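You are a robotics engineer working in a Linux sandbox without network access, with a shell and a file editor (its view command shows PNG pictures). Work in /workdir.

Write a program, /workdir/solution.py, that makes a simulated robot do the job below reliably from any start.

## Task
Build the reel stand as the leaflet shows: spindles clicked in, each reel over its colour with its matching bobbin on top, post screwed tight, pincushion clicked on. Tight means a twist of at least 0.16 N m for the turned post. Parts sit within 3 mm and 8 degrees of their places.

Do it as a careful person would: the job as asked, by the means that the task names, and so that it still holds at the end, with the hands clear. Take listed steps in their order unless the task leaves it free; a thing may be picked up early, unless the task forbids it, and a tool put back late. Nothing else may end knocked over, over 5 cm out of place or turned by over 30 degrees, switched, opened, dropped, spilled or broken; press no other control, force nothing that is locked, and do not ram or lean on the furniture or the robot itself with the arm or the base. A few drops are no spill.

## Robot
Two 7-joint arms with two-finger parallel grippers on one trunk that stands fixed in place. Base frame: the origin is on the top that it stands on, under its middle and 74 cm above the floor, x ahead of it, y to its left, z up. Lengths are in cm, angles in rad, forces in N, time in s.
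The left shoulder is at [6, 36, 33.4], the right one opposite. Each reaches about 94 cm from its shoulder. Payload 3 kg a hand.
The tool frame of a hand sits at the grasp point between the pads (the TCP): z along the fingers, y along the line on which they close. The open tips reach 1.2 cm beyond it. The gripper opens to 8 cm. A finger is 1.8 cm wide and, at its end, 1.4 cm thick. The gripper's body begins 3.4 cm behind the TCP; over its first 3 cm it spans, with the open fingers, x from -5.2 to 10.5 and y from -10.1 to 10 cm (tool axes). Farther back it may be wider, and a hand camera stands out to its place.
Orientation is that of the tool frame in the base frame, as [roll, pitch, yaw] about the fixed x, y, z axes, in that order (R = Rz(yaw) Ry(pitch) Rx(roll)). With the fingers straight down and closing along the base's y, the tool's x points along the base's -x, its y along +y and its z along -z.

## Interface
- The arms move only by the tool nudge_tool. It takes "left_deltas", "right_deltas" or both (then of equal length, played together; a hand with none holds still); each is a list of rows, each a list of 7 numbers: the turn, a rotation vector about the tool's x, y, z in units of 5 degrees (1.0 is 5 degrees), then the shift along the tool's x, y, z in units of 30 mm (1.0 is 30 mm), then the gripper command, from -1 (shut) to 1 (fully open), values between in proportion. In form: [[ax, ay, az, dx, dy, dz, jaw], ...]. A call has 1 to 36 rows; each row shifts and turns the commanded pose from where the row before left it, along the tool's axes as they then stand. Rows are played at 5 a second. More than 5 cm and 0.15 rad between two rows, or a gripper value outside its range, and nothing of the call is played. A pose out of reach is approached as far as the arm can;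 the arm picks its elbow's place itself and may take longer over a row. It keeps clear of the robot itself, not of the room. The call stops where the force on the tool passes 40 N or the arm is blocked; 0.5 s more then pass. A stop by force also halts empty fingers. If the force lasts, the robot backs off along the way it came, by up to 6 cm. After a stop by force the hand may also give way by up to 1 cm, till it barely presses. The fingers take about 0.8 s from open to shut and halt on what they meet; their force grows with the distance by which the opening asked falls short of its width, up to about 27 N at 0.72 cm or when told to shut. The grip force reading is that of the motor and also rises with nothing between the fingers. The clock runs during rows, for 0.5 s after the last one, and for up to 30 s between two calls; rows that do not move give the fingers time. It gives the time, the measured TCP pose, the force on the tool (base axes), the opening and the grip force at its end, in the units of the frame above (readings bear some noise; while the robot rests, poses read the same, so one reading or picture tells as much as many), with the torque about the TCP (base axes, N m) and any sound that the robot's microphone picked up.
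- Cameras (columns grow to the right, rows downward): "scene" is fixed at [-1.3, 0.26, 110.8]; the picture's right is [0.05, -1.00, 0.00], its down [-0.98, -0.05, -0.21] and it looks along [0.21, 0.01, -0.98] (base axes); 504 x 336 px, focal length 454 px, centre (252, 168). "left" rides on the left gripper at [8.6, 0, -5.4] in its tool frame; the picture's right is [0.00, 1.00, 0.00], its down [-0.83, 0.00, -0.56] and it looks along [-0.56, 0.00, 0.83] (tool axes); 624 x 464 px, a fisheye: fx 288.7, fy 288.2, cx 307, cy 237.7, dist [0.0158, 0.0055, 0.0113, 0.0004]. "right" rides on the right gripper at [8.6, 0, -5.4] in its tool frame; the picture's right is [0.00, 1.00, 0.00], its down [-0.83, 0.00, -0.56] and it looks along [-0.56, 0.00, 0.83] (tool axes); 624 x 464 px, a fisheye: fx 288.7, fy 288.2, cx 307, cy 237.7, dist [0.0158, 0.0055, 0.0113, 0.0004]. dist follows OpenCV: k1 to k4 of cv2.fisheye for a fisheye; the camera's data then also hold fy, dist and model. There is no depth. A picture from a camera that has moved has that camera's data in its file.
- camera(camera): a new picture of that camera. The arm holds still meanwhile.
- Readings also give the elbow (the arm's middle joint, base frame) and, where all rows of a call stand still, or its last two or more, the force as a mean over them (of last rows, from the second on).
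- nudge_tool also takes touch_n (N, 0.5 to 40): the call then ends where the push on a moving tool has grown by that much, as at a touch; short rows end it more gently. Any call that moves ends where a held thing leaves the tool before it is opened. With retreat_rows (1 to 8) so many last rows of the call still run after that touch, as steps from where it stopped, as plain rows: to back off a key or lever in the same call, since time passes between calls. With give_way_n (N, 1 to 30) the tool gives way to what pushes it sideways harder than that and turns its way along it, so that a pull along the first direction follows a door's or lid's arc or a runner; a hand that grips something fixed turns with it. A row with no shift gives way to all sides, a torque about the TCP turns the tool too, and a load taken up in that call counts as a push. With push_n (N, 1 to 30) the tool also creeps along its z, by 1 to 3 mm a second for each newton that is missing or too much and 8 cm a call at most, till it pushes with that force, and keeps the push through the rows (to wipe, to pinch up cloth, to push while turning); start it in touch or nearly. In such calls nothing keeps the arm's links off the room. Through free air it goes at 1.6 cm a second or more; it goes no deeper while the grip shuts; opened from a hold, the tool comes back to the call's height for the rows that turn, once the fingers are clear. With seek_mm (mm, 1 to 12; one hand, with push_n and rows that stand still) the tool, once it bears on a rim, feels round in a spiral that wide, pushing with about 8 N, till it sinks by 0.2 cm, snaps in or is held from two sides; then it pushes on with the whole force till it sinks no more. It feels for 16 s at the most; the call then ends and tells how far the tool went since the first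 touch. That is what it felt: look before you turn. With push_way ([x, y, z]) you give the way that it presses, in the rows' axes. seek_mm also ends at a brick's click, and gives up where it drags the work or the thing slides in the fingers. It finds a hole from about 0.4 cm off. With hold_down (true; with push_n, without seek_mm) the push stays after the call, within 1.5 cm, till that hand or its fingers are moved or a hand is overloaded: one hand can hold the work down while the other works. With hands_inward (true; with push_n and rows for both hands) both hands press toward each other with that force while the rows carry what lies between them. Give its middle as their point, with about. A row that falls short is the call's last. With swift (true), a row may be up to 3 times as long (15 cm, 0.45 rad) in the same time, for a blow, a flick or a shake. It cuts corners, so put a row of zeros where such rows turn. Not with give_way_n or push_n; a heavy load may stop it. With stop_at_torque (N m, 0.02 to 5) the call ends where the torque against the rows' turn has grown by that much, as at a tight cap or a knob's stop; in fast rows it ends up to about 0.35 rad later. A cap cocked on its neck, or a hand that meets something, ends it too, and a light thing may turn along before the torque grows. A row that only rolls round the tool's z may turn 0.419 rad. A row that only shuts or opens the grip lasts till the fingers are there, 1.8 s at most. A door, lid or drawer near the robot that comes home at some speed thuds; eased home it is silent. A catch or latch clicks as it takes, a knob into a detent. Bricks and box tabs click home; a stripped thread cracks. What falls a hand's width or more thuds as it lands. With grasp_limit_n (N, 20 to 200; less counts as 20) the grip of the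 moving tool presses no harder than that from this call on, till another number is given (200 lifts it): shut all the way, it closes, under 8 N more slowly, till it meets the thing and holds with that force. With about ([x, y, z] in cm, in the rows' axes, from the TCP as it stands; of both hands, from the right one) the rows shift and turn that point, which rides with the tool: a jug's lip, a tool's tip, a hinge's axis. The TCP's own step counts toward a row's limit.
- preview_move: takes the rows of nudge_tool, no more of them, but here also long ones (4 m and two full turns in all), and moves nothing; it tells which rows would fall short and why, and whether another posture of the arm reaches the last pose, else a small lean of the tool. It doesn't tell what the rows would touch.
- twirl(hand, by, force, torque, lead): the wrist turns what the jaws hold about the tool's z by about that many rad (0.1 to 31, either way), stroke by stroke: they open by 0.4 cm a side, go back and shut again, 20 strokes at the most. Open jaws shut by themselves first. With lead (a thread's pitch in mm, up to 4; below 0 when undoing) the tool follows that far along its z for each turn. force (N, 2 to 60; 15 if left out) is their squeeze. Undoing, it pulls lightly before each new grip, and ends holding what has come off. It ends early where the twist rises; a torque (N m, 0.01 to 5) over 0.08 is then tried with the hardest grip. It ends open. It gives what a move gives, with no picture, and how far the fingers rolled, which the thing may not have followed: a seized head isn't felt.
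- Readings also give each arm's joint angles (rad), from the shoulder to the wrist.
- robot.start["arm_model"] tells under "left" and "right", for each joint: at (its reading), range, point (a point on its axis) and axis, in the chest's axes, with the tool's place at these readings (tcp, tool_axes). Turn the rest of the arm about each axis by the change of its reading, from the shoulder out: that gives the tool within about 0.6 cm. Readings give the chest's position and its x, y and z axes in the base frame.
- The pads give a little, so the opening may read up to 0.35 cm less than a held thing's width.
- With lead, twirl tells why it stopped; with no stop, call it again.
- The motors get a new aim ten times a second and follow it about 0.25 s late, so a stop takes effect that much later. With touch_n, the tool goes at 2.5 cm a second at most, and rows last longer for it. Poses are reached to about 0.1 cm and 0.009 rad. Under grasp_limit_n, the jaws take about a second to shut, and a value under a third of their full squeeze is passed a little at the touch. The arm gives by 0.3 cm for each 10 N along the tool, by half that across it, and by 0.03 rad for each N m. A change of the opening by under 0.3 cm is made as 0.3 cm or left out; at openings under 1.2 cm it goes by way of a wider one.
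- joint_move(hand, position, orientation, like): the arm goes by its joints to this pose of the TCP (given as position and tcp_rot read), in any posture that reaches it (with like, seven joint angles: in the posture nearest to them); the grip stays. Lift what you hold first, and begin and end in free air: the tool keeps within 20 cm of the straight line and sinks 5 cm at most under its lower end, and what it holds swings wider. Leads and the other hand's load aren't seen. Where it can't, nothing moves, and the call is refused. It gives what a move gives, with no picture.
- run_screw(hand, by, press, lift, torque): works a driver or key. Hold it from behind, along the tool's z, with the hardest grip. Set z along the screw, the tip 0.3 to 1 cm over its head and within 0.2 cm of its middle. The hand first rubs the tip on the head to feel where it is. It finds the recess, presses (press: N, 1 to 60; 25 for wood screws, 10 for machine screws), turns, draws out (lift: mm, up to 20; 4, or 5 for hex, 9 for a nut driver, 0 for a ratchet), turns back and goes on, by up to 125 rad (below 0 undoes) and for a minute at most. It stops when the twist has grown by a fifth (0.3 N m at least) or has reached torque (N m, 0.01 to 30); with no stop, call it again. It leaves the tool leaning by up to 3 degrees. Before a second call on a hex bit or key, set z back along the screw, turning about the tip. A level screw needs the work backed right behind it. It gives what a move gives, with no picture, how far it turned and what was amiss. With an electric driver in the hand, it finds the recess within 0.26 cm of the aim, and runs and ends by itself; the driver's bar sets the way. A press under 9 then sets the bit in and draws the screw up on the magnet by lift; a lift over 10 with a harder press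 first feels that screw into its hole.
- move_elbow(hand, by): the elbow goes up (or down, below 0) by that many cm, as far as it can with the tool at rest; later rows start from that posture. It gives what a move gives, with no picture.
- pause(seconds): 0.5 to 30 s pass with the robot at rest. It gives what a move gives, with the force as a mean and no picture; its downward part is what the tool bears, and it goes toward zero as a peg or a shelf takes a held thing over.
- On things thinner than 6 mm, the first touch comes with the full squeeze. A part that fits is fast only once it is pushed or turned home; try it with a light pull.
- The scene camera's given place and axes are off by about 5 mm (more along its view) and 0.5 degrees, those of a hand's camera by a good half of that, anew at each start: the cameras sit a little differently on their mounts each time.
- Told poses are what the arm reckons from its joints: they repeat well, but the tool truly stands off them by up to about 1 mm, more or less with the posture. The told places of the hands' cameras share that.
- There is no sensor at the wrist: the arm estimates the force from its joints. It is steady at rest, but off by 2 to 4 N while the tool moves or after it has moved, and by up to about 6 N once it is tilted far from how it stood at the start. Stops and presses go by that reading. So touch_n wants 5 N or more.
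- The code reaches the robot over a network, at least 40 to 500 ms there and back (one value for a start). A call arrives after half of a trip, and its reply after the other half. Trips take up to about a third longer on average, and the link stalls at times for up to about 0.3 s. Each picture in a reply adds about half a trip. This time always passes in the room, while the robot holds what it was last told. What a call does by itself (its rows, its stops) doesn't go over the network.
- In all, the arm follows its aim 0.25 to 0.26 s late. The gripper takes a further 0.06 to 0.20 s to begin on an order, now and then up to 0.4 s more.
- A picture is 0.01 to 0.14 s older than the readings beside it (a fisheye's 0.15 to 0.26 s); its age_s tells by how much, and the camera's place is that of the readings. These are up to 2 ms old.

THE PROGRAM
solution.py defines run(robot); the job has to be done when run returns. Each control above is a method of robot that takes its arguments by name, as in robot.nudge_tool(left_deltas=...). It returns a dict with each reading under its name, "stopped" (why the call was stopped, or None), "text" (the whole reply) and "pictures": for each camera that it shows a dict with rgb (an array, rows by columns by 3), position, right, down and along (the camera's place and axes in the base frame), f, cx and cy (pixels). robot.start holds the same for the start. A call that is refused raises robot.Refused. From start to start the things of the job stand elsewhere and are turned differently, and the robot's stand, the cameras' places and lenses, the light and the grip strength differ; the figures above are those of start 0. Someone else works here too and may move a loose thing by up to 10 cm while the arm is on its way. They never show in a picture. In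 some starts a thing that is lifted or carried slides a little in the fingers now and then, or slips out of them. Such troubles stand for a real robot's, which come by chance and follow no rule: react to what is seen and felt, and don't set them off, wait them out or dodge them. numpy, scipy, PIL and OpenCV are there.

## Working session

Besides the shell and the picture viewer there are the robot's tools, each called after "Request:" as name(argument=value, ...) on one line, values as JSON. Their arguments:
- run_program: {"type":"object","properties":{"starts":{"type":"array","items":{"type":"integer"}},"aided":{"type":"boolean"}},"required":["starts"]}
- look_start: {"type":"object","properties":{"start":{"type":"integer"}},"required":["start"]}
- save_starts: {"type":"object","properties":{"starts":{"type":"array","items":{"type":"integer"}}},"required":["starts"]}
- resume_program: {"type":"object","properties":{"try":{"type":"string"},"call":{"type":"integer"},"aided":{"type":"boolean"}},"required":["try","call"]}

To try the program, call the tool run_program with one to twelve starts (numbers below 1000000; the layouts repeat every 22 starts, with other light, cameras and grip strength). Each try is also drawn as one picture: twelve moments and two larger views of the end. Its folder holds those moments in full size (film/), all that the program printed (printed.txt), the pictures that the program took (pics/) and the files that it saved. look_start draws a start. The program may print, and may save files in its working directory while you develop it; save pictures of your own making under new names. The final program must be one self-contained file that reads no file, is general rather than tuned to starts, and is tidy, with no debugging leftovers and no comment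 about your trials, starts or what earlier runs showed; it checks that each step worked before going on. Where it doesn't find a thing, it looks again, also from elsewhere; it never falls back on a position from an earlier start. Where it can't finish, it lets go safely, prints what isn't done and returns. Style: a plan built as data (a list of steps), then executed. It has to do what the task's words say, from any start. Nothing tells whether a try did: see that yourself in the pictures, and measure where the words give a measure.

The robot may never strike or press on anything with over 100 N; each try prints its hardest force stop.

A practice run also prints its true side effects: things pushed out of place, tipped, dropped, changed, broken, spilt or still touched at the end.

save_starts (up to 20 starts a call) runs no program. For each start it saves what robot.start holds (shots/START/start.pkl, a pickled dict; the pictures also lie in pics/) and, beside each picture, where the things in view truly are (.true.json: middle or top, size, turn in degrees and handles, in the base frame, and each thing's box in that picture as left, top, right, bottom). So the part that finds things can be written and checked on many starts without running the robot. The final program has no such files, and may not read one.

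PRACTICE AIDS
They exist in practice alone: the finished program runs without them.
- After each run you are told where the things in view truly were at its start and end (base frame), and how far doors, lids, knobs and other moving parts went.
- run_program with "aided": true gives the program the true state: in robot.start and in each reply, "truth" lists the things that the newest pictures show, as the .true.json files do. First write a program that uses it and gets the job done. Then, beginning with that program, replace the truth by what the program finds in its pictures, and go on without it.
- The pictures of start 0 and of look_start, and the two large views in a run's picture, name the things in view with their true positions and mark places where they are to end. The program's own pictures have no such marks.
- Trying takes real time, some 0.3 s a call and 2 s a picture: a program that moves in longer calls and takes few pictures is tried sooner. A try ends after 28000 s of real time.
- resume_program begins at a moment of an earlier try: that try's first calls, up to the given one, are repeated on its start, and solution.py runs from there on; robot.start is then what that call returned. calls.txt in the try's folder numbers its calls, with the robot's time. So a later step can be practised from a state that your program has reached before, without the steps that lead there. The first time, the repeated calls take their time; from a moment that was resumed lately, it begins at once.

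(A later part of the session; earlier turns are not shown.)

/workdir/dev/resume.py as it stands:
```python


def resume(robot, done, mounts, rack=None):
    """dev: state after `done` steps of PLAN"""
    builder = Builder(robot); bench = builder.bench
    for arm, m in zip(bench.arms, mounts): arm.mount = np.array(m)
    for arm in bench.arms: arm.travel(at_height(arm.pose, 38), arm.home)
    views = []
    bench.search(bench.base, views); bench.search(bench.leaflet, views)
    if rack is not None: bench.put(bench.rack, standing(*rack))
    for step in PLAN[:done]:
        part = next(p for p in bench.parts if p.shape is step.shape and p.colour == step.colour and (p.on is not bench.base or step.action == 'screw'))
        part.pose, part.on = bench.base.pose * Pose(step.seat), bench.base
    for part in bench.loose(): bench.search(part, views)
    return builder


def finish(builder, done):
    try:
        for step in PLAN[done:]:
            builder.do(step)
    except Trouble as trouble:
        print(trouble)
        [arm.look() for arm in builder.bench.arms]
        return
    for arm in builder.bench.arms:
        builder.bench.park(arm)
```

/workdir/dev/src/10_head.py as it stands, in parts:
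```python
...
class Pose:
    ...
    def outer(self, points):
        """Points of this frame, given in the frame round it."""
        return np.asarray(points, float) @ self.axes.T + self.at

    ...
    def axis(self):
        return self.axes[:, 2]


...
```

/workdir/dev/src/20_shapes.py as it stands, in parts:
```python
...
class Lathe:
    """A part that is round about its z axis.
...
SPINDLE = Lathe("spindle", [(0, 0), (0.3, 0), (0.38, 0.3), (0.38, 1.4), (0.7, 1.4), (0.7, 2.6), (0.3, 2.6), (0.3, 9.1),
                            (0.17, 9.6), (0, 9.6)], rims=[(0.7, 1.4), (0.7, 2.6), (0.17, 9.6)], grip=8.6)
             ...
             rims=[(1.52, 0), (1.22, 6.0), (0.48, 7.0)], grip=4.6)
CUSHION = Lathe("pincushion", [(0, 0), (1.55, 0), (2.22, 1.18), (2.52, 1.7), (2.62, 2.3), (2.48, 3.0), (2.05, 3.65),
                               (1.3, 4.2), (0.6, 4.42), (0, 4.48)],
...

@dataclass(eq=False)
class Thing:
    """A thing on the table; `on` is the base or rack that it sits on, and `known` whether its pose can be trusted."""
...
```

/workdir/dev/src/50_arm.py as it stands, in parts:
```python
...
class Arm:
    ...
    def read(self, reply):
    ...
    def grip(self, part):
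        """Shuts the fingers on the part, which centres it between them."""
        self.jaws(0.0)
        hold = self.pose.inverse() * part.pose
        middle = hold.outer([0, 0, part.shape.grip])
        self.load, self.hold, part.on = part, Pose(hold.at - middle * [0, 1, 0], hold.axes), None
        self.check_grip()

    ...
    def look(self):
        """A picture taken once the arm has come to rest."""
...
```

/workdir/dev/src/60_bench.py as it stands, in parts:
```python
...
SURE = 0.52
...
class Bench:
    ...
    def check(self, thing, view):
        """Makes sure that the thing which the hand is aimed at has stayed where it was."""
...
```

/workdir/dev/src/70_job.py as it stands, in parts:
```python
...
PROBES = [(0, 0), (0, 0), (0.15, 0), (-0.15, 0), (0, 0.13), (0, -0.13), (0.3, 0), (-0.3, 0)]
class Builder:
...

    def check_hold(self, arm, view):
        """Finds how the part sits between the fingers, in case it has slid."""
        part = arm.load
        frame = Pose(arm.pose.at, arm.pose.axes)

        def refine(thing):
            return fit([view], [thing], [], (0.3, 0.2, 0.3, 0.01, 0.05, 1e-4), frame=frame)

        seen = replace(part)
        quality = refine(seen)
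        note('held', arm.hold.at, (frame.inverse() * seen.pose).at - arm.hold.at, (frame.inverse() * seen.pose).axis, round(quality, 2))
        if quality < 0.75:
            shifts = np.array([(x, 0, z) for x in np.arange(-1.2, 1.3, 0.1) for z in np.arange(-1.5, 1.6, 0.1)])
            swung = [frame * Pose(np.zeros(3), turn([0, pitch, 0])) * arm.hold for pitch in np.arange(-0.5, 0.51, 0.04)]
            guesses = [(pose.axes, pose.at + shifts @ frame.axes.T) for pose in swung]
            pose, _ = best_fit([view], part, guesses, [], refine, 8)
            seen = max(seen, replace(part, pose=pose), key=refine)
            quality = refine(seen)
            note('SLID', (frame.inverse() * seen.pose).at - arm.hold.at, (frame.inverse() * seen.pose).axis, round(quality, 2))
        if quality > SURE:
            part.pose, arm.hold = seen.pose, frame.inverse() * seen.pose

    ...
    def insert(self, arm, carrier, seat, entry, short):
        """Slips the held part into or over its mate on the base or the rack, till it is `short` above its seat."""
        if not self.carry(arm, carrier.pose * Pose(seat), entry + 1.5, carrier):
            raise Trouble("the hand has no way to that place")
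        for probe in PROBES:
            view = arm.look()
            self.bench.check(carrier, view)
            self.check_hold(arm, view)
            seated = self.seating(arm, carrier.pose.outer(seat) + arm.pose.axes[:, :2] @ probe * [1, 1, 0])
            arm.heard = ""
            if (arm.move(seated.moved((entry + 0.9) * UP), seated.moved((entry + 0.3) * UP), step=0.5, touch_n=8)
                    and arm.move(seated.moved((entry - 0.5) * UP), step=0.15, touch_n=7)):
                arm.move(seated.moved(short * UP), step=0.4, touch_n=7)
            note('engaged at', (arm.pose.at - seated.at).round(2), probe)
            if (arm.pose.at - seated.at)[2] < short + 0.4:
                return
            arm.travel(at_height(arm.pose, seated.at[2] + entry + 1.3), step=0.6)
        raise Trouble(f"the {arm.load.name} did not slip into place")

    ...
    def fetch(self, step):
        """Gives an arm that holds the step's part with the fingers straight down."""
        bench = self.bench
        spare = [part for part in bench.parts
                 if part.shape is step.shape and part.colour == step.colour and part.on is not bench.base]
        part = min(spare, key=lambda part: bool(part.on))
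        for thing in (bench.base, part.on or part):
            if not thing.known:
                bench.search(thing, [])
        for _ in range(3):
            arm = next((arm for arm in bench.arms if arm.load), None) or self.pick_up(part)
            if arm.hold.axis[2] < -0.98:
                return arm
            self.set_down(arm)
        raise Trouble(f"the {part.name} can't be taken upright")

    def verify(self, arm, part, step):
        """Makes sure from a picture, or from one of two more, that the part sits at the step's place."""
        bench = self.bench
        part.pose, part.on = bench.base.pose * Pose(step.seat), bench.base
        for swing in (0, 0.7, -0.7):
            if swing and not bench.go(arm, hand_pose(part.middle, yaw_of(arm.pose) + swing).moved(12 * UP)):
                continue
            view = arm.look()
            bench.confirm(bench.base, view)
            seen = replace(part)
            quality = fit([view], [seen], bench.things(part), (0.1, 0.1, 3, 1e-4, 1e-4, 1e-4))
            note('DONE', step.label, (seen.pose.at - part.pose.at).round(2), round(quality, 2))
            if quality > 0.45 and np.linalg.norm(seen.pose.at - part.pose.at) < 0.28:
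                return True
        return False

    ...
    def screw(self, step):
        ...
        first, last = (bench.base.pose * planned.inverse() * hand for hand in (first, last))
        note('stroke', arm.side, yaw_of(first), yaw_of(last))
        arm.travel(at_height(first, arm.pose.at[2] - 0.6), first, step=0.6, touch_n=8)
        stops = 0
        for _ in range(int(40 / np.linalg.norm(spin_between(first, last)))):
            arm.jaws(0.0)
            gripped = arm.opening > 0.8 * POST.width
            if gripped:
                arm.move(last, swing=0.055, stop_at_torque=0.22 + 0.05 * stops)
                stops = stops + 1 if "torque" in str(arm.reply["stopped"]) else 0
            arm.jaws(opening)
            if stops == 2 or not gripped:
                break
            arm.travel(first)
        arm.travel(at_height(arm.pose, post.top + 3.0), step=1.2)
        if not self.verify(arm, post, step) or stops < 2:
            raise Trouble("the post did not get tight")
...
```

View /workdir/tmp/a.png

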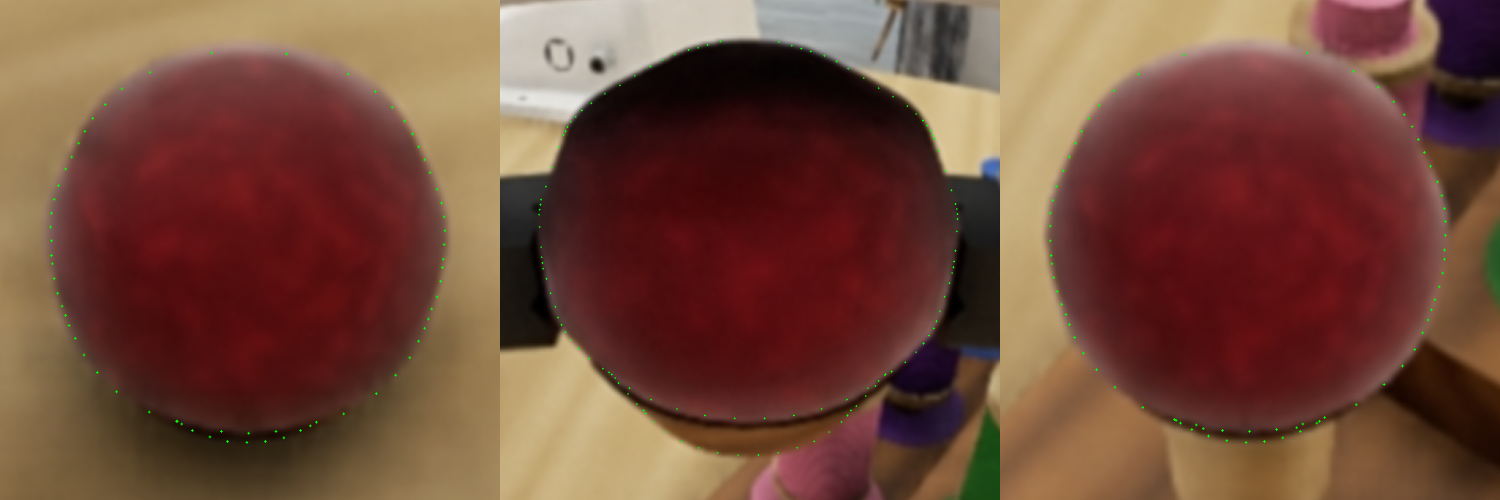

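```bash
cd /workdir && python3 - <<'EOF'
def sub(f,a,b,count=1):
    s=open(f).read(); assert a in s,(f,a); open(f,'w').write(s.replace(a,b,count))
f='dev/src/20_shapes.py'
s=open(f).read(); i=s.index('CUSHION = '); j=s.index('@dataclass(eq=False)\nclass Thing')
s=s[:i]+'''CUSHION = Lathe("pincushion", [(0, 0), (1.64, 0), (2.23, 1.18), (2.54, 1.67), (2.62, 2.3), (2.54, 2.83), (2.18, 3.58),
                               (1.21, 4.2), (0.65, 4.43), (0, 4.48)],
                rims=[(1.64, 0), (2.23, 1.18)], paint=range(2, 9), grip=2.3)


'''+s[j:]
open(f,'w').write(s)
sub('dev/src/50_arm.py','''        self.load, self.hold, part.on = part, Pose(hold.at - middle * [0, 1, 0], hold.axes), None
''','''        self.load, self.hold = part, Pose(hold.at - middle * [0, 1, 0], hold.axes)
        part.on, part.known = None, True
''')
f='dev/src/70_job.py'
sub(f,'''    def check_hold(self, arm, view):
        """Finds how the part sits between the fingers, in case it has slid."""
        part = arm.load
        frame = Pose(arm.pose.at, arm.pose.axes)
''','''    def check_hold(self, arm, view, least=0.25):
        """Finds how the part sits between the fingers, and notes it if it has slid by `least` or more."""
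        part, frame = arm.load, arm.pose
''')
sub(f,'''        if quality > SURE:
            part.pose, arm.hold''','''        slide = np.linalg.norm(seen.pose.outer(part.shape.cloud) - part.pose.outer(part.shape.cloud), axis=1).max()
        if quality > SURE and slide > least:
            part.pose, arm.hold''')
sub(f,'''        for probe in PROBES:
            view = arm.look()
            self.bench.check(carrier, view)
            self.check_hold(arm, view)
''','''        for count, probe in enumerate(PROBES):
            view = arm.look()
            self.bench.check(carrier, view)
            self.check_hold(arm, view, 0.0 if count else 0.25)
''')
sub(f,"            if arm.hold.axis[2] < -0.98:","            if arm.hold.axis[2] < -0.98 or part.shape is SPINDLE:")
sub(f,"stop_at_torque=0.22 + 0.05 * stops","stop_at_torque=0.3 + 0.04 * stops")
sub(f,"part.pose.at) < 0.28:","part.pose.at) < 0.3:")
EOF
dev/build.sh
```

```text
(no output)
```

Request:
run_program(starts=[28,26,37,43], aided=true)

```text
start 28: the program ran to its end; ended at 194 s after 161 calls; force stops 0; side effects: none; picture: runs/026_start28/film.png
truly, at the start (base frame, cm): stepped base middle [22.2, -0.6, 2.4], turned -64.0 degrees; red reel middle [32.6, 25.8, 2.3], turned 173.0 degrees; yellow reel middle [12.3, 18.9, 2.3], turned 154.0 degrees; yellow bobbin middle [26.7, -34.7, 0.6], turned 165.0 degrees; green reel middle [21.9, 35.4, 2.3], turned 157.0 degrees; blue reel middle [32.2, 35.5, 2.3], turned 149.0 degrees; blue bobbin middle [25.4, -27.5, 0.6], turned 147.0 degrees; purple reel middle [22.0, 20.0, 2.3], turned 157.0 degrees; purple bobbin middle [20.2, -29.8, 0.6], turned 162.0 degrees; pink reel middle [24.1, 29.0, 2.3], turned 163.0 degrees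; pink bobbin middle [21.8, -18.8, 0.6], turned -170.0 degrees; spindle middle [31.8, -19.9, 5.4], turned -175.0 degrees; spindle middle [32.2, -24.1, 5.4], turned -175.0 degrees; spindle middle [32.5, -28.3, 5.4], turned -175.0 degrees; spindle middle [36.0, -19.6, 5.4], turned -175.0 degrees; spindle middle [36.4, -23.8, 5.4], turned -175.0 degrees
truly, at the end (base frame, cm): stepped base middle [22.2, -0.6, 2.4], turned -64.0 degrees; red reel middle [32.6, 25.8, 2.3], turned 173.0 degrees; yellow reel middle [12.3, 18.9, 2.3], turned 154.0 degrees; yellow bobbin middle [26.7, -34.7, 0.6], turned 165.0 degrees; green reel middle [21.9, 35.4, 2.3], turned 157.0 degrees; blue reel middle [32.2, 35.5, 2.3], turned 149.0 degrees; blue bobbin middle [25.4, -27.5, 0.6], turned 147.0 degrees; purple reel middle [22.0, 20.0, 2.3], turned 157.0 degrees; purple bobbin middle [20.2, -29.8, 0.6], turned 162.0 degrees; pink reel middle [24.1, 29.0, 2.3], turned 163.0 degrees; pink bobbin middle [21.8, -18.8, 0.6], turned -170.0 degrees; spindle middle [20.3, -3.5, 5.8], turned -161.0 degrees; spindle middle [33.4, -25.1, 5.9], turned -143.0 degrees; spindle middle [32.5, -28.3, 5.4], turned -175.0 degrees; spindle middle [36.0, -19.6, 5.4], turned -175.0 degrees; spindle middle [36.4, -23.8, 5.4], turned -175.0 degrees
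spindle clicked into the purple socket: the spindle is not in the fingers
spindle clicked into the purple socket: the spindle is not where it was
spindle clicked into the purple socket: the spindle has shifted
spindle clicked into the purple socket: the spindle is not where it was
spindle clicked into the purple socket: the spindle is not where it was
spindle clicked into the purple socket: the spindle has shifted
spindle clicked into the purple socket: the spindle has shifted
spindle clicked into the purple socket: the spindle is not where it was
giving up

start 26: the program ran to its end; ended at 629 s after 378 calls; force stops 0; side effects: ss bobbin yellow is still touched; picture: runs/026_start26/film.png
truly, at the start (base frame, cm): stepped base middle [33.9, 0.1, 2.4], turned -97.0 degrees; red reel middle [33.7, 25.6, 2.3], turned 159.0 degrees; red bobbin middle [16.8, -30.8, 0.6], turned 165.0 degrees; yellow reel middle [12.3, 5.1, 2.3], turned 167.0 degrees; yellow bobbin middle [30.1, -34.9, 0.6], turned -164.0 degrees; green reel middle [29.0, 37.4, 2.3], turned 180.0 degrees; green bobbin middle [16.2, -17.1, 0.6], turned 178.0 degrees; blue reel middle [30.5, 31.5, 2.3], turned -171.0 degrees; blue bobbin middle [28.5, -26.5, 0.6], turned -169.0 degrees; purple reel middle [20.7, 11.1, 2.3], turned -173.0 degrees; purple bobbin middle [25.7, -18.0, 0.6], turned -159.0 degrees; pink reel middle [16.2, 26.2, 2.3], turned -157.0 degrees; pink bobbin middle [21.5, -23.5, 0.6], turned -153.0 degrees; spindle middle [35.9, -24.7, 5.4], turned -172.0 degrees; spindle middle [36.4, -28.8, 5.4], turned -172.0 degrees; spindle middle [37.0, -33.0, 5.4], turned -172.0 degrees
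truly, at the end (base frame, cm): stepped base middle [33.9, 0.1, 2.4], turned -97.0 degrees; red reel middle [38.1, 10.0, 8.3], turned 143.0 degrees; red bobbin middle [16.8, -30.8, 0.6], turned 165.0 degrees; yellow reel middle [37.4, 4.0, 8.3], turned 107.0 degrees; yellow bobbin middle [36.8, 2.9, 20.1], turned -141.0 degrees; green reel middle [36.6, -1.9, 8.3], turned 150.0 degrees; green bobbin middle [36.6, -2.0, 11.1], turned -128.0 degrees; blue reel middle [30.5, 31.5, 2.3], turned -171.0 degrees; blue bobbin middle [28.5, -26.5, 0.6], turned -169.0 degrees; purple reel middle [20.7, 11.1, 2.3], turned -173.0 degrees; purple bobbin middle [25.7, -18.0, 0.6], turned -159.0 degrees; pink reel middle [16.2, 26.2, 2.3], turned -157.0 degrees; pink bobbin middle [21.5, -23.5, 0.6], turned -153.0 degrees; spindle middle [38.2, 9.9, 8.2], turned -144.0 degrees; spindle middle [37.4, 4.0, 8.2], turned -150.0 degrees; spindle middle [36.6, -2.0, 8.2], turned -158.0 degrees
yellow bobbin on its spindle: something has come into the hand's way
yellow bobbin on its spindle: the base is not where it was
yellow bobbin on its spindle: the base is not where it was
yellow bobbin on its spindle: the hand has no way to that place
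yellow bobbin on its spindle: the hand has no way to that place
yellow bobbin on its spindle: the hand has no way to that place
yellow bobbin on its spindle: the hand has no way to that place
yellow bobbin on its spindle: the hand has no way to that place
giving up

start 37: the program ran to its end; ended at 671 s after 463 calls; force stops 0; side effects: ss bobbin green is still touched; picture: runs/026_start37/film.png
truly, at the start (base frame, cm): stepped base middle [30.8, -1.9, 2.4], turned -109.0 degrees; red reel middle [20.7, 17.4, 2.3], turned -166.0 degrees; red bobbin middle [19.9, -28.5, 0.6], turned 157.0 degrees; yellow reel middle [26.4, 17.0, 2.3], turned -149.0 degrees; yellow bobbin middle [18.4, -22.9, 0.6], turned -165.0 degrees; green reel middle [27.8, 34.9, 2.3], turned 174.0 degrees; green bobbin middle [22.5, -20.4, 0.6], turned 159.0 degrees; blue reel middle [33.5, 37.1, 2.3], turned 153.0 degrees; blue bobbin middle [30.6, -28.2, 0.6], turned -151.0 degrees; purple reel middle [35.1, 17.1, 2.3], turned 161.0 degrees; purple bobbin middle [14.2, -26.8, 0.6], turned -169.0 degrees; pink reel middle [17.7, 24.8, 2.3], turned -171.0 degrees; pink bobbin middle [25.4, -24.7, 0.6], turned 152.0 degrees; spindle middle [39.8, -21.3, 5.4], turned 165.0 degrees; spindle middle [38.7, -25.3, 5.4], turned 165.0 degrees; spindle middle [37.6, -29.4, 5.4], turned 165.0 degrees
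truly, at the end (base frame, cm): stepped base middle [30.7, -1.9, 2.4], turned -109.0 degrees; red reel middle [36.9, 6.9, 8.3], turned 175.0 degrees; red bobbin middle [19.9, -28.5, 0.6], turned 157.0 degrees; yellow reel middle [35.0, 1.2, 8.3], turned 169.0 degrees; yellow bobbin middle [18.4, -22.9, 0.6], turned -165.0 degrees; green reel middle [33.0, -4.5, 8.3], turned 92.0 degrees; green bobbin middle [40.0, 52.1, 41.0], turned -105.0 degrees; blue reel middle [33.5, 37.1, 2.3], turned 153.0 degrees; blue bobbin middle [30.6, -28.2, 0.6], turned -151.0 degrees; purple reel middle [35.1, 17.1, 2.3], turned 161.0 degrees; purple bobbin middle [14.2, -26.8, 0.6], turned -169.0 degrees; pink reel middle [17.7, 24.8, 2.3], turned -171.0 degrees; pink bobbin middle [25.4, -24.7, 0.6], turned 152.0 degrees; spindle middle [27.3, -2.5, 5.8], turned 117.0 degrees; spindle middle [29.3, 3.1, 5.8], turned -149.0 degrees; spindle middle [31.3, 8.8, 5.8], turned -141.0 degrees
green bobbin on its spindle: the base is not where it was
green bobbin on its spindle: the base is not where it was
green bobbin on its spindle: the base is not where it was
green bobbin on its spindle: the base is not where it was
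green bobbin on its spindle: the hand has no way to that place
green bobbin on its spindle: the hand has no way to that place
green bobbin on its spindle: the hand has no way to that place
green bobbin on its spindle: the hand has no way to that place
giving up

start 43: the program ran to its end; ended at 503 s after 365 calls; force stops 0; side effects: ss bobbin green is still touched; picture: runs/026_start43/film.png
truly, at the start (base frame, cm): stepped base middle [24.6, -0.5, 2.4], turned -91.0 degrees; red reel middle [35.4, 22.4, 2.3], turned -140.0 degrees; red bobbin middle [8.7, -23.9, 0.6], turned -179.0 degrees; yellow reel middle [14.2, 13.9, 2.3], turned -163.0 degrees; yellow bobbin middle [22.8, -30.2, 0.6], turned -171.0 degrees; green reel middle [11.3, 20.0, 2.3], turned 144.0 degrees; green bobbin middle [12.9, -20.8, 0.6], turned 152.0 degrees; blue reel middle [25.8, 34.8, 2.3], turned -158.0 degrees; blue bobbin middle [15.1, -26.3, 0.6], turned -156.0 degrees; purple reel middle [29.2, 19.2, 2.3], turned 166.0 degrees; purple bobbin middle [17.3, -20.0, 0.6], turned 153.0 degrees; pink reel middle [19.8, 20.7, 2.3], turned -155.0 degrees; pink bobbin middle [13.5, -7.4, 0.6], turned -144.0 degrees; spindle middle [31.9, -25.3, 5.4], turned 175.0 degrees; spindle middle [31.6, -29.5, 5.4], turned 175.0 degrees; spindle middle [31.3, -33.7, 5.4], turned 175.0 degrees
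truly, at the end (base frame, cm): stepped base middle [24.5, -0.4, 2.4], turned -90.0 degrees; red reel middle [27.6, 9.8, 8.3], turned -111.0 degrees; red bobbin middle [8.7, -23.9, 0.6], turned -179.0 degrees; yellow reel middle [27.6, 3.8, 8.3], turned -174.0 degrees; yellow bobbin middle [22.8, -30.2, 0.6], turned -171.0 degrees; green reel middle [27.4, -2.1, 8.3], turned 135.0 degrees; green bobbin middle [12.9, -20.8, 3.1], turned 152.0 degrees; blue bobbin middle [15.1, -26.3, 0.6], turned -156.0 degrees; purple reel middle [29.2, 19.2, 2.3], turned 166.0 degrees; purple bobbin middle [17.3, -20.0, 0.6], turned 153.0 degrees; pink reel middle [19.8, 20.7, 2.3], turned -155.0 degrees; pink bobbin middle [13.5, -7.4, 0.6], turned -144.0 degrees; spindle middle [27.5, 9.9, 8.2], turned -173.0 degrees; spindle middle [27.5, 3.9, 8.2], turned -169.0 degrees; spindle middle [27.5, -2.1, 8.2], turned -176.0 degrees; spindle middle [21.5, 9.9, 5.8], turned -153.0 degrees
green bobbin on its spindle: there is no free spot for the green bobbin
green bobbin on its spindle: there is no free spot for the green bobbin
green bobbin on its spindle: there is no free spot for the green bobbin
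green bobbin on its spindle: there is no free spot for the green bobbin
green bobbin on its spindle: there is no free spot for the green bobbin
green bobbin on its spindle: there is no free spot for the green bobbin
green bobbin on its spindle: there is no free spot for the green bobbin
green bobbin on its spindle: there is no free spot for the green bobbin
giving up
```

```bash
cd /workdir; mkdir -p data/r026; for s in 28 26 37 43; do mkdir -p data/r026/s$s; cp -r runs/026_start$s/pics runs/026_start$s/log.txt runs/026_start$s/calls.txt data/r026/s$s/; done; echo == 28; awk '/^DONE/,0' runs/026_start28/log.txt | cut -c1-330 | head -50;  for s in 26 37; do echo == $s; grep -v '^   \[' runs/026_start$s/log.txt | awk '/DONE red reel/,0' | cut -c1-150 | head -42; done
```

```text
== 28
DONE spindle clicked into the pink socket [0.01 0.02 0.01] 0.89
   [130.0] l [ 32.22 -24.21  15.81] err [ 0.   -0.02  0.11] f [-0.1  0.9 -0.3] tz -0.05 w 2.29   
refit rack [-0.01  0.   -0.  ] 0.85
   [133.3] l [ 32.22 -24.21  12.81] err [ 0.   -0.02  0.01] f [-0.4  0.2  0.7] tz 0.05 w 2.29 {'touch_n': 12}  
take spindle left (0, 0, 0) -2.14 room 1.33 strain 0.4
refit rack [0.   0.03 0.  ] 0.85
   [135.5] l [ 32.21 -24.2   12.18] err [-0.   -0.04 -0.04] f [-1.   0.1  1.1] tz 0.04 w 2.29   
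   [137.3] l [ 32.25 -24.11   9.15] err [ 0.04  0.05 -0.05] f [-1.1  0.1 -0.5] tz 0.03 w 2.29 {'touch_n': 8}  
   [138.6] l [ 32.24 -24.11   9.16] err [-0.01  0.    0.01] f [-1.   0.2 -0.4] tz 0.03 w 0.59   
   [140.0] l [ 32.27 -24.1   11.62] err [ 0.03  0.01 -0.04] f [ 0.1  0.1 -0.6] tz -0.14 w 0.59   
   [141.5] l [ 31.94 -23.58  22.96] err [ 14.23 -25.47  -0.1 ] f [-0.1 -0.3 -0.2] tz 0.02 w 0.0  stopped in row 4 (left hand): the held thing left the tool; the commanded pose is now the  
TROUBLE spindle clicked into the purple socket the spindle is not in the fingers
   [146.1] l [25.87 26.97 25.97] err [-0.13 -0.03 -0.03] f [-0.6  0.2 -0.1] tz 0.13 w 0.0   
   [149.4] l [26.04  8.01 26.03] err [0.04 0.01 0.03] f [-0.2  0.2 -0.8] tz -0.02 w 0.0   
   [154.4] l [39.89 52.08 41.91] err [-0.11  0.08 -0.09] f [-0.7  0.5 -0.7] tz -0.02 w 0.0   
   [157.4] r [ 25.88 -27.04  25.96] err [-0.12 -0.04 -0.04] f [ 0.7 -1.5  1. ] tz -0.03 w 8.0   
   [160.7] r [25.93 -7.89 26.02] err [-0.07  0.11  0.02] f [-0.5 -1.8  0.1] tz -0.14 w 8.0   
find spindle 4 None [ 40.37 -45.92  -0.  ] [  8.46 -22.3  -14.4 ] 0.59
   [170.0] r [ 40.53 -45.88  15.7 ] err [0.16 0.04 0.  ] f [ 1.  -2.5  2.1] tz 0.02 w 2.29   
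find spindle 1 2.0 [ 39.02 -47.86   0.  ] [-1.34 -1.94  0.  ] 0.46
find spindle 1 12.0 [ 44.76 -46.81  -0.  ] [ 4.39 -0.89 -0.  ] 0.53
TROUBLE spindle clicked into the purple socket the spindle is not where it was
   [172.9] r [ 44.84 -46.88  15.59] err [ 0.08 -0.07 -0.11] f [ 0.1 -0.9  0.1] tz -0.01 w 2.29   
find spindle 1 2.0 [ 46.67 -47.63  -0.  ] [ 1.91 -0.82  0.  ] 0.52
TROUBLE spindle clicked into the purple socket the spindle has shifted
   [175.5] r [ 46.66 -47.61  15.77] err [-0.01  0.02  0.07] f [-0.9 -0.1  0.9] tz 0.1 w 2.29   
find spindle 1 2.0 [ 47.38 -48.29  -0.  ] [ 0.71 -0.66  0.  ] 0.53
   [179.0] r [ 46.66 -47.62  12.2 ] err [-0.01  0.01 -0.  ] f [-0.8  0.   2.4] tz 0.12 w 2.29 {'touch_n': 12}  
take spindle right (0, 0, 0) 0.52 room 10.0 strain 0.0
find spindle 1 2.0 [ 46.85 -48.55  -0.  ] [-0.52 -0.26 -0.  ] 0.45
find spindle 1 12.0 [ 39.29 -51.65  -0.  ] [-8.09 -3.36  0.  ] 0.59
TROUBLE spindle clicked into the purple socket the spindle is not where it was
   [182.1] r [ 39.29 -51.68  15.68] err [ 0.   -0.03 -0.02] f [ 0.5 -1.5  0.4] tz -0.17 w 2.29   
find spindle 1 2.0 [ 37.57 -51.71   0.  ] [-1.71 -0.06  0.  ] 0.47
find spindle 1 12.0 [ 42.98 -50.03   0.  ] [3.69 1.62 0.  ] 0.57
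TROUBLE spindle clicked into the purple socket the spindle is not where it was
   [185.0] r [ 43.04 -49.99  15.65] err [ 0.06  0.04 -0.05] f [ 1.6 -1.9  1. ] tz 0.1 w 2.29   
find spindle 1 2.0 [ 45.21 -49.03  -0.  ] [ 2.23  1.   -0.  ] 0.6
TROUBLE spindle clicked into the purple socket the spindle has shifted
   [187.6] r [ 45.19 -49.06  15.71] err [-0.02 -0.03  0.01] f [-0.8 -0.5  0.9] tz -0.05 w 2.29   
find spindle 1 2.0 [ 46.52 -49.17   0.  ] [ 1.32 -0.14  0.  ] 0.56
TROUBLE spindle clicked into the purple socket the spindle has shifted
   [190.2] r [ 46.59 -49.19  15.7 ] err [ 0.07 -0.02  0.  ] f [-1.4 -1.2  0. ] tz -0.14 w 2.29   
find spindle 1 2.0 [ 47.29 -49.38   0.  ] [ 0.77 -0.21  0.  ] 0.5
find spindle 1 12.0 [ 43.6  -50.62   0.  ] [-2.92 -1.45  0.  ] 0.5
TROUBLE spindle clicked into the purple socket the spindle is not where it was
== 26
DONE red reel on its spindle [-0.04  0.03 -0.04] 0.94
find green bobbin 1 2.0 [ 16.23 -17.13  -0.  ] [ 0.01 -0.07  0.  ] 0.89
take green bobbin left (0, 0, 0) -2.23 room 3.16 strain 0.61
find green bobbin 1 2.0 [ 16.18 -17.18   0.  ] [-0.06 -0.04  0.  ] 0.89
find red bobbin 1 11.0 [ 16.82 -30.68  -0.  ] [0. 0. 0.] 0.0
refit base [ 0.03 -0.06 -0.01] 0.86
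find purple bobbin 1 11.0 [ 25.8  -17.94  -0.  ] [ 0.03 -0.03  0.  ] 0.68
refit base [0.04 0.07 0.01] 0.77
held [-0.016 -0.008  1.35 ] [-0.109  0.053  0.066] [ 0.006  0.005 -1.   ] 0.97
engaged at [-0.01 -0.09  0.13] (0, 0)
refit base [0.11 0.17 0.36] 0.51
DONE green bobbin on its spindle [ 0.03 -0.02  0.08] 0.46
find yellow bobbin 1 2.0 [ 30.13 -34.89  -0.  ] [ 0.05 -0.01 -0.  ] 0.86
take yellow bobbin left (0, 0, 0) -1.96 room 1.48 strain 0.79
find yellow bobbin 1 2.0 [ 30.18 -34.89   0.  ] [ 0.04 -0.    0.  ] 0.88
find purple bobbin 1 11.0 [ 25.8  -17.94  -0.  ] [0. 0. 0.] 0.0
refit base [0.09 0.36 0.5 ] 0.61
find post 1 11.0 [47.88 15.94  0.  ] [ 8.36 -3.64  0.  ] 0.26
TROUBLE yellow bobbin on its spindle something has come into the hand's way
refit base [0.03 0.22 0.35] 0.33
find base 1 12.0 [33.88  0.11  0.  ] [-0.16 -0.49 -0.48] 0.75
TROUBLE yellow bobbin on its spindle the base is not where it was
refit base [ 0.04 -0.03 -0.04] 0.27
find base 1 12.0 [33.86  0.12  0.  ] [-0.02  0.01 -0.  ] 0.75
TROUBLE yellow bobbin on its spindle the base is not where it was
TROUBLE yellow bobbin on its spindle the hand has no way to that place
TROUBLE yellow bobbin on its spindle the hand has no way to that place
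TROUBLE yellow bobbin on its spindle the hand has no way to that place
TROUBLE yellow bobbin on its spindle the hand has no way to that place
TROUBLE yellow bobbin on its spindle the hand has no way to that place
== 37
DONE red reel on its spindle [-0.02  0.02 -0.  ] 0.97
find green bobbin 1 2.0 [ 22.6  -20.43  -0.  ] [-0.08 -0.02 -0.  ] 0.9
take green bobbin left (0, 0, 0) -1.83 room 1.55 strain 0.44
find green bobbin 1 2.0 [ 22.6  -20.41  -0.  ] [ 0.    0.02 -0.  ] 0.87
find yellow bobbin 1 11.0 [ 18.46 -22.96  -0.  ] [0. 0. 0.] 0.0
find purple bobbin 1 11.0 [ 14.36 -26.85  -0.  ] [0. 0. 0.] 0.0
find pink bobbin 1 11.0 [ 25.51 -24.74  -0.  ] [0. 0. 0.] 0.0
refit base [-0.06 -0.09 -0.06] 0.78
refit base [-0.05 -0.07 -0.22] 0.73
held [-0.035  0.008  1.4  ] [-0.194 -0.01   0.096] [ 0.016 -0.005 -1.   ] 0.96
engaged at [ 0.04 -0.09  2.81] (0, 0)
refit base [-0.16 -0.25 -0.72] 0.54
held [-0.035  0.008  1.4  ] [-0.187 -0.013  0.127] [ 0.01  -0.005 -1.   ] 0.96
engaged at [ 0.06 -0.07  3.39] (0, 0)
refit base [ 0.02 -0.16 -0.07] 0.2
find base 1 12.0 [30.76 -2.02 -0.  ] [0.24 0.26 1.04] 0.62
TROUBLE green bobbin on its spindle the base is not where it was
refit base [-0.06 -0.   -0.12] 0.16
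find base 1 12.0 [30.75 -1.86  0.  ] [-0.01  0.16  0.  ] 0.59
TROUBLE green bobbin on its spindle the base is not where it was
refit base [ 0.12  0.04 -0.02] 0.15
find base 1 12.0 [30.73 -1.88 -0.  ] [-0.02 -0.01 -0.  ] 0.49
TROUBLE green bobbin on its spindle the base is not where it was
find base 4 None [30.81 -1.9  -0.  ] [ 0.06 -0.03 -0.  ] 0.75
refit base [ 0.08  0.06 -0.08] 0.13
find base 1 12.0 [ 27.78 -16.51  -0.  ] [ -3.03 -14.62   0.  ] 0.26
TROUBLE green bobbin on its spindle the base is not where it was
find base 4 None [30.81 -1.9  -0.  ] [-0. -0.  0.] 0.75
TROUBLE green bobbin on its spindle the hand has no way to that place
TROUBLE green bobbin on its spindle the hand has no way to that place
TROUBLE green bobbin on its spindle the hand has no way to that place
TROUBLE green bobbin on its spindle the hand has no way to that place
```

```bash
cd /workdir && ls dev dev/src data runs | head -120
```

```text
data:
r010
r011
r014
r022
r025
r026
s1
s14
s15
s19
s20
s4
s6
s9

dev:
build.sh
cam.py
exp.sh
lib0.py
lib1.py
off.py
resume.py
sheet.py
src
src_v1
trace.py

dev/src:
10_head.py
20_shapes.py
30_view.py
40_find.py
50_arm.py
60_bench.py
70_job.py

runs:
003_start0
004_start13
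005_start13
006_start13
007_start0
007_start1
007_start10
007_start13
007_start14
007_start17
007_start18
007_start2
007_start21
007_start4
007_start6
007_start9
008_start1
008_start14
008_start15
008_start19
008_start20
008_start4
008_start6
008_start9
009_start4
010_start0
011_start1
012_start1
013_start1
014_start1
015_start0
016_start0
017_start0
018_start0
019_start0
020_start0
021_start0
022_start0
022_start1
022_start2
022_start3
023_start3
024_start3
025_start0
026_start26
026_start28
026_start37
026_start43
```

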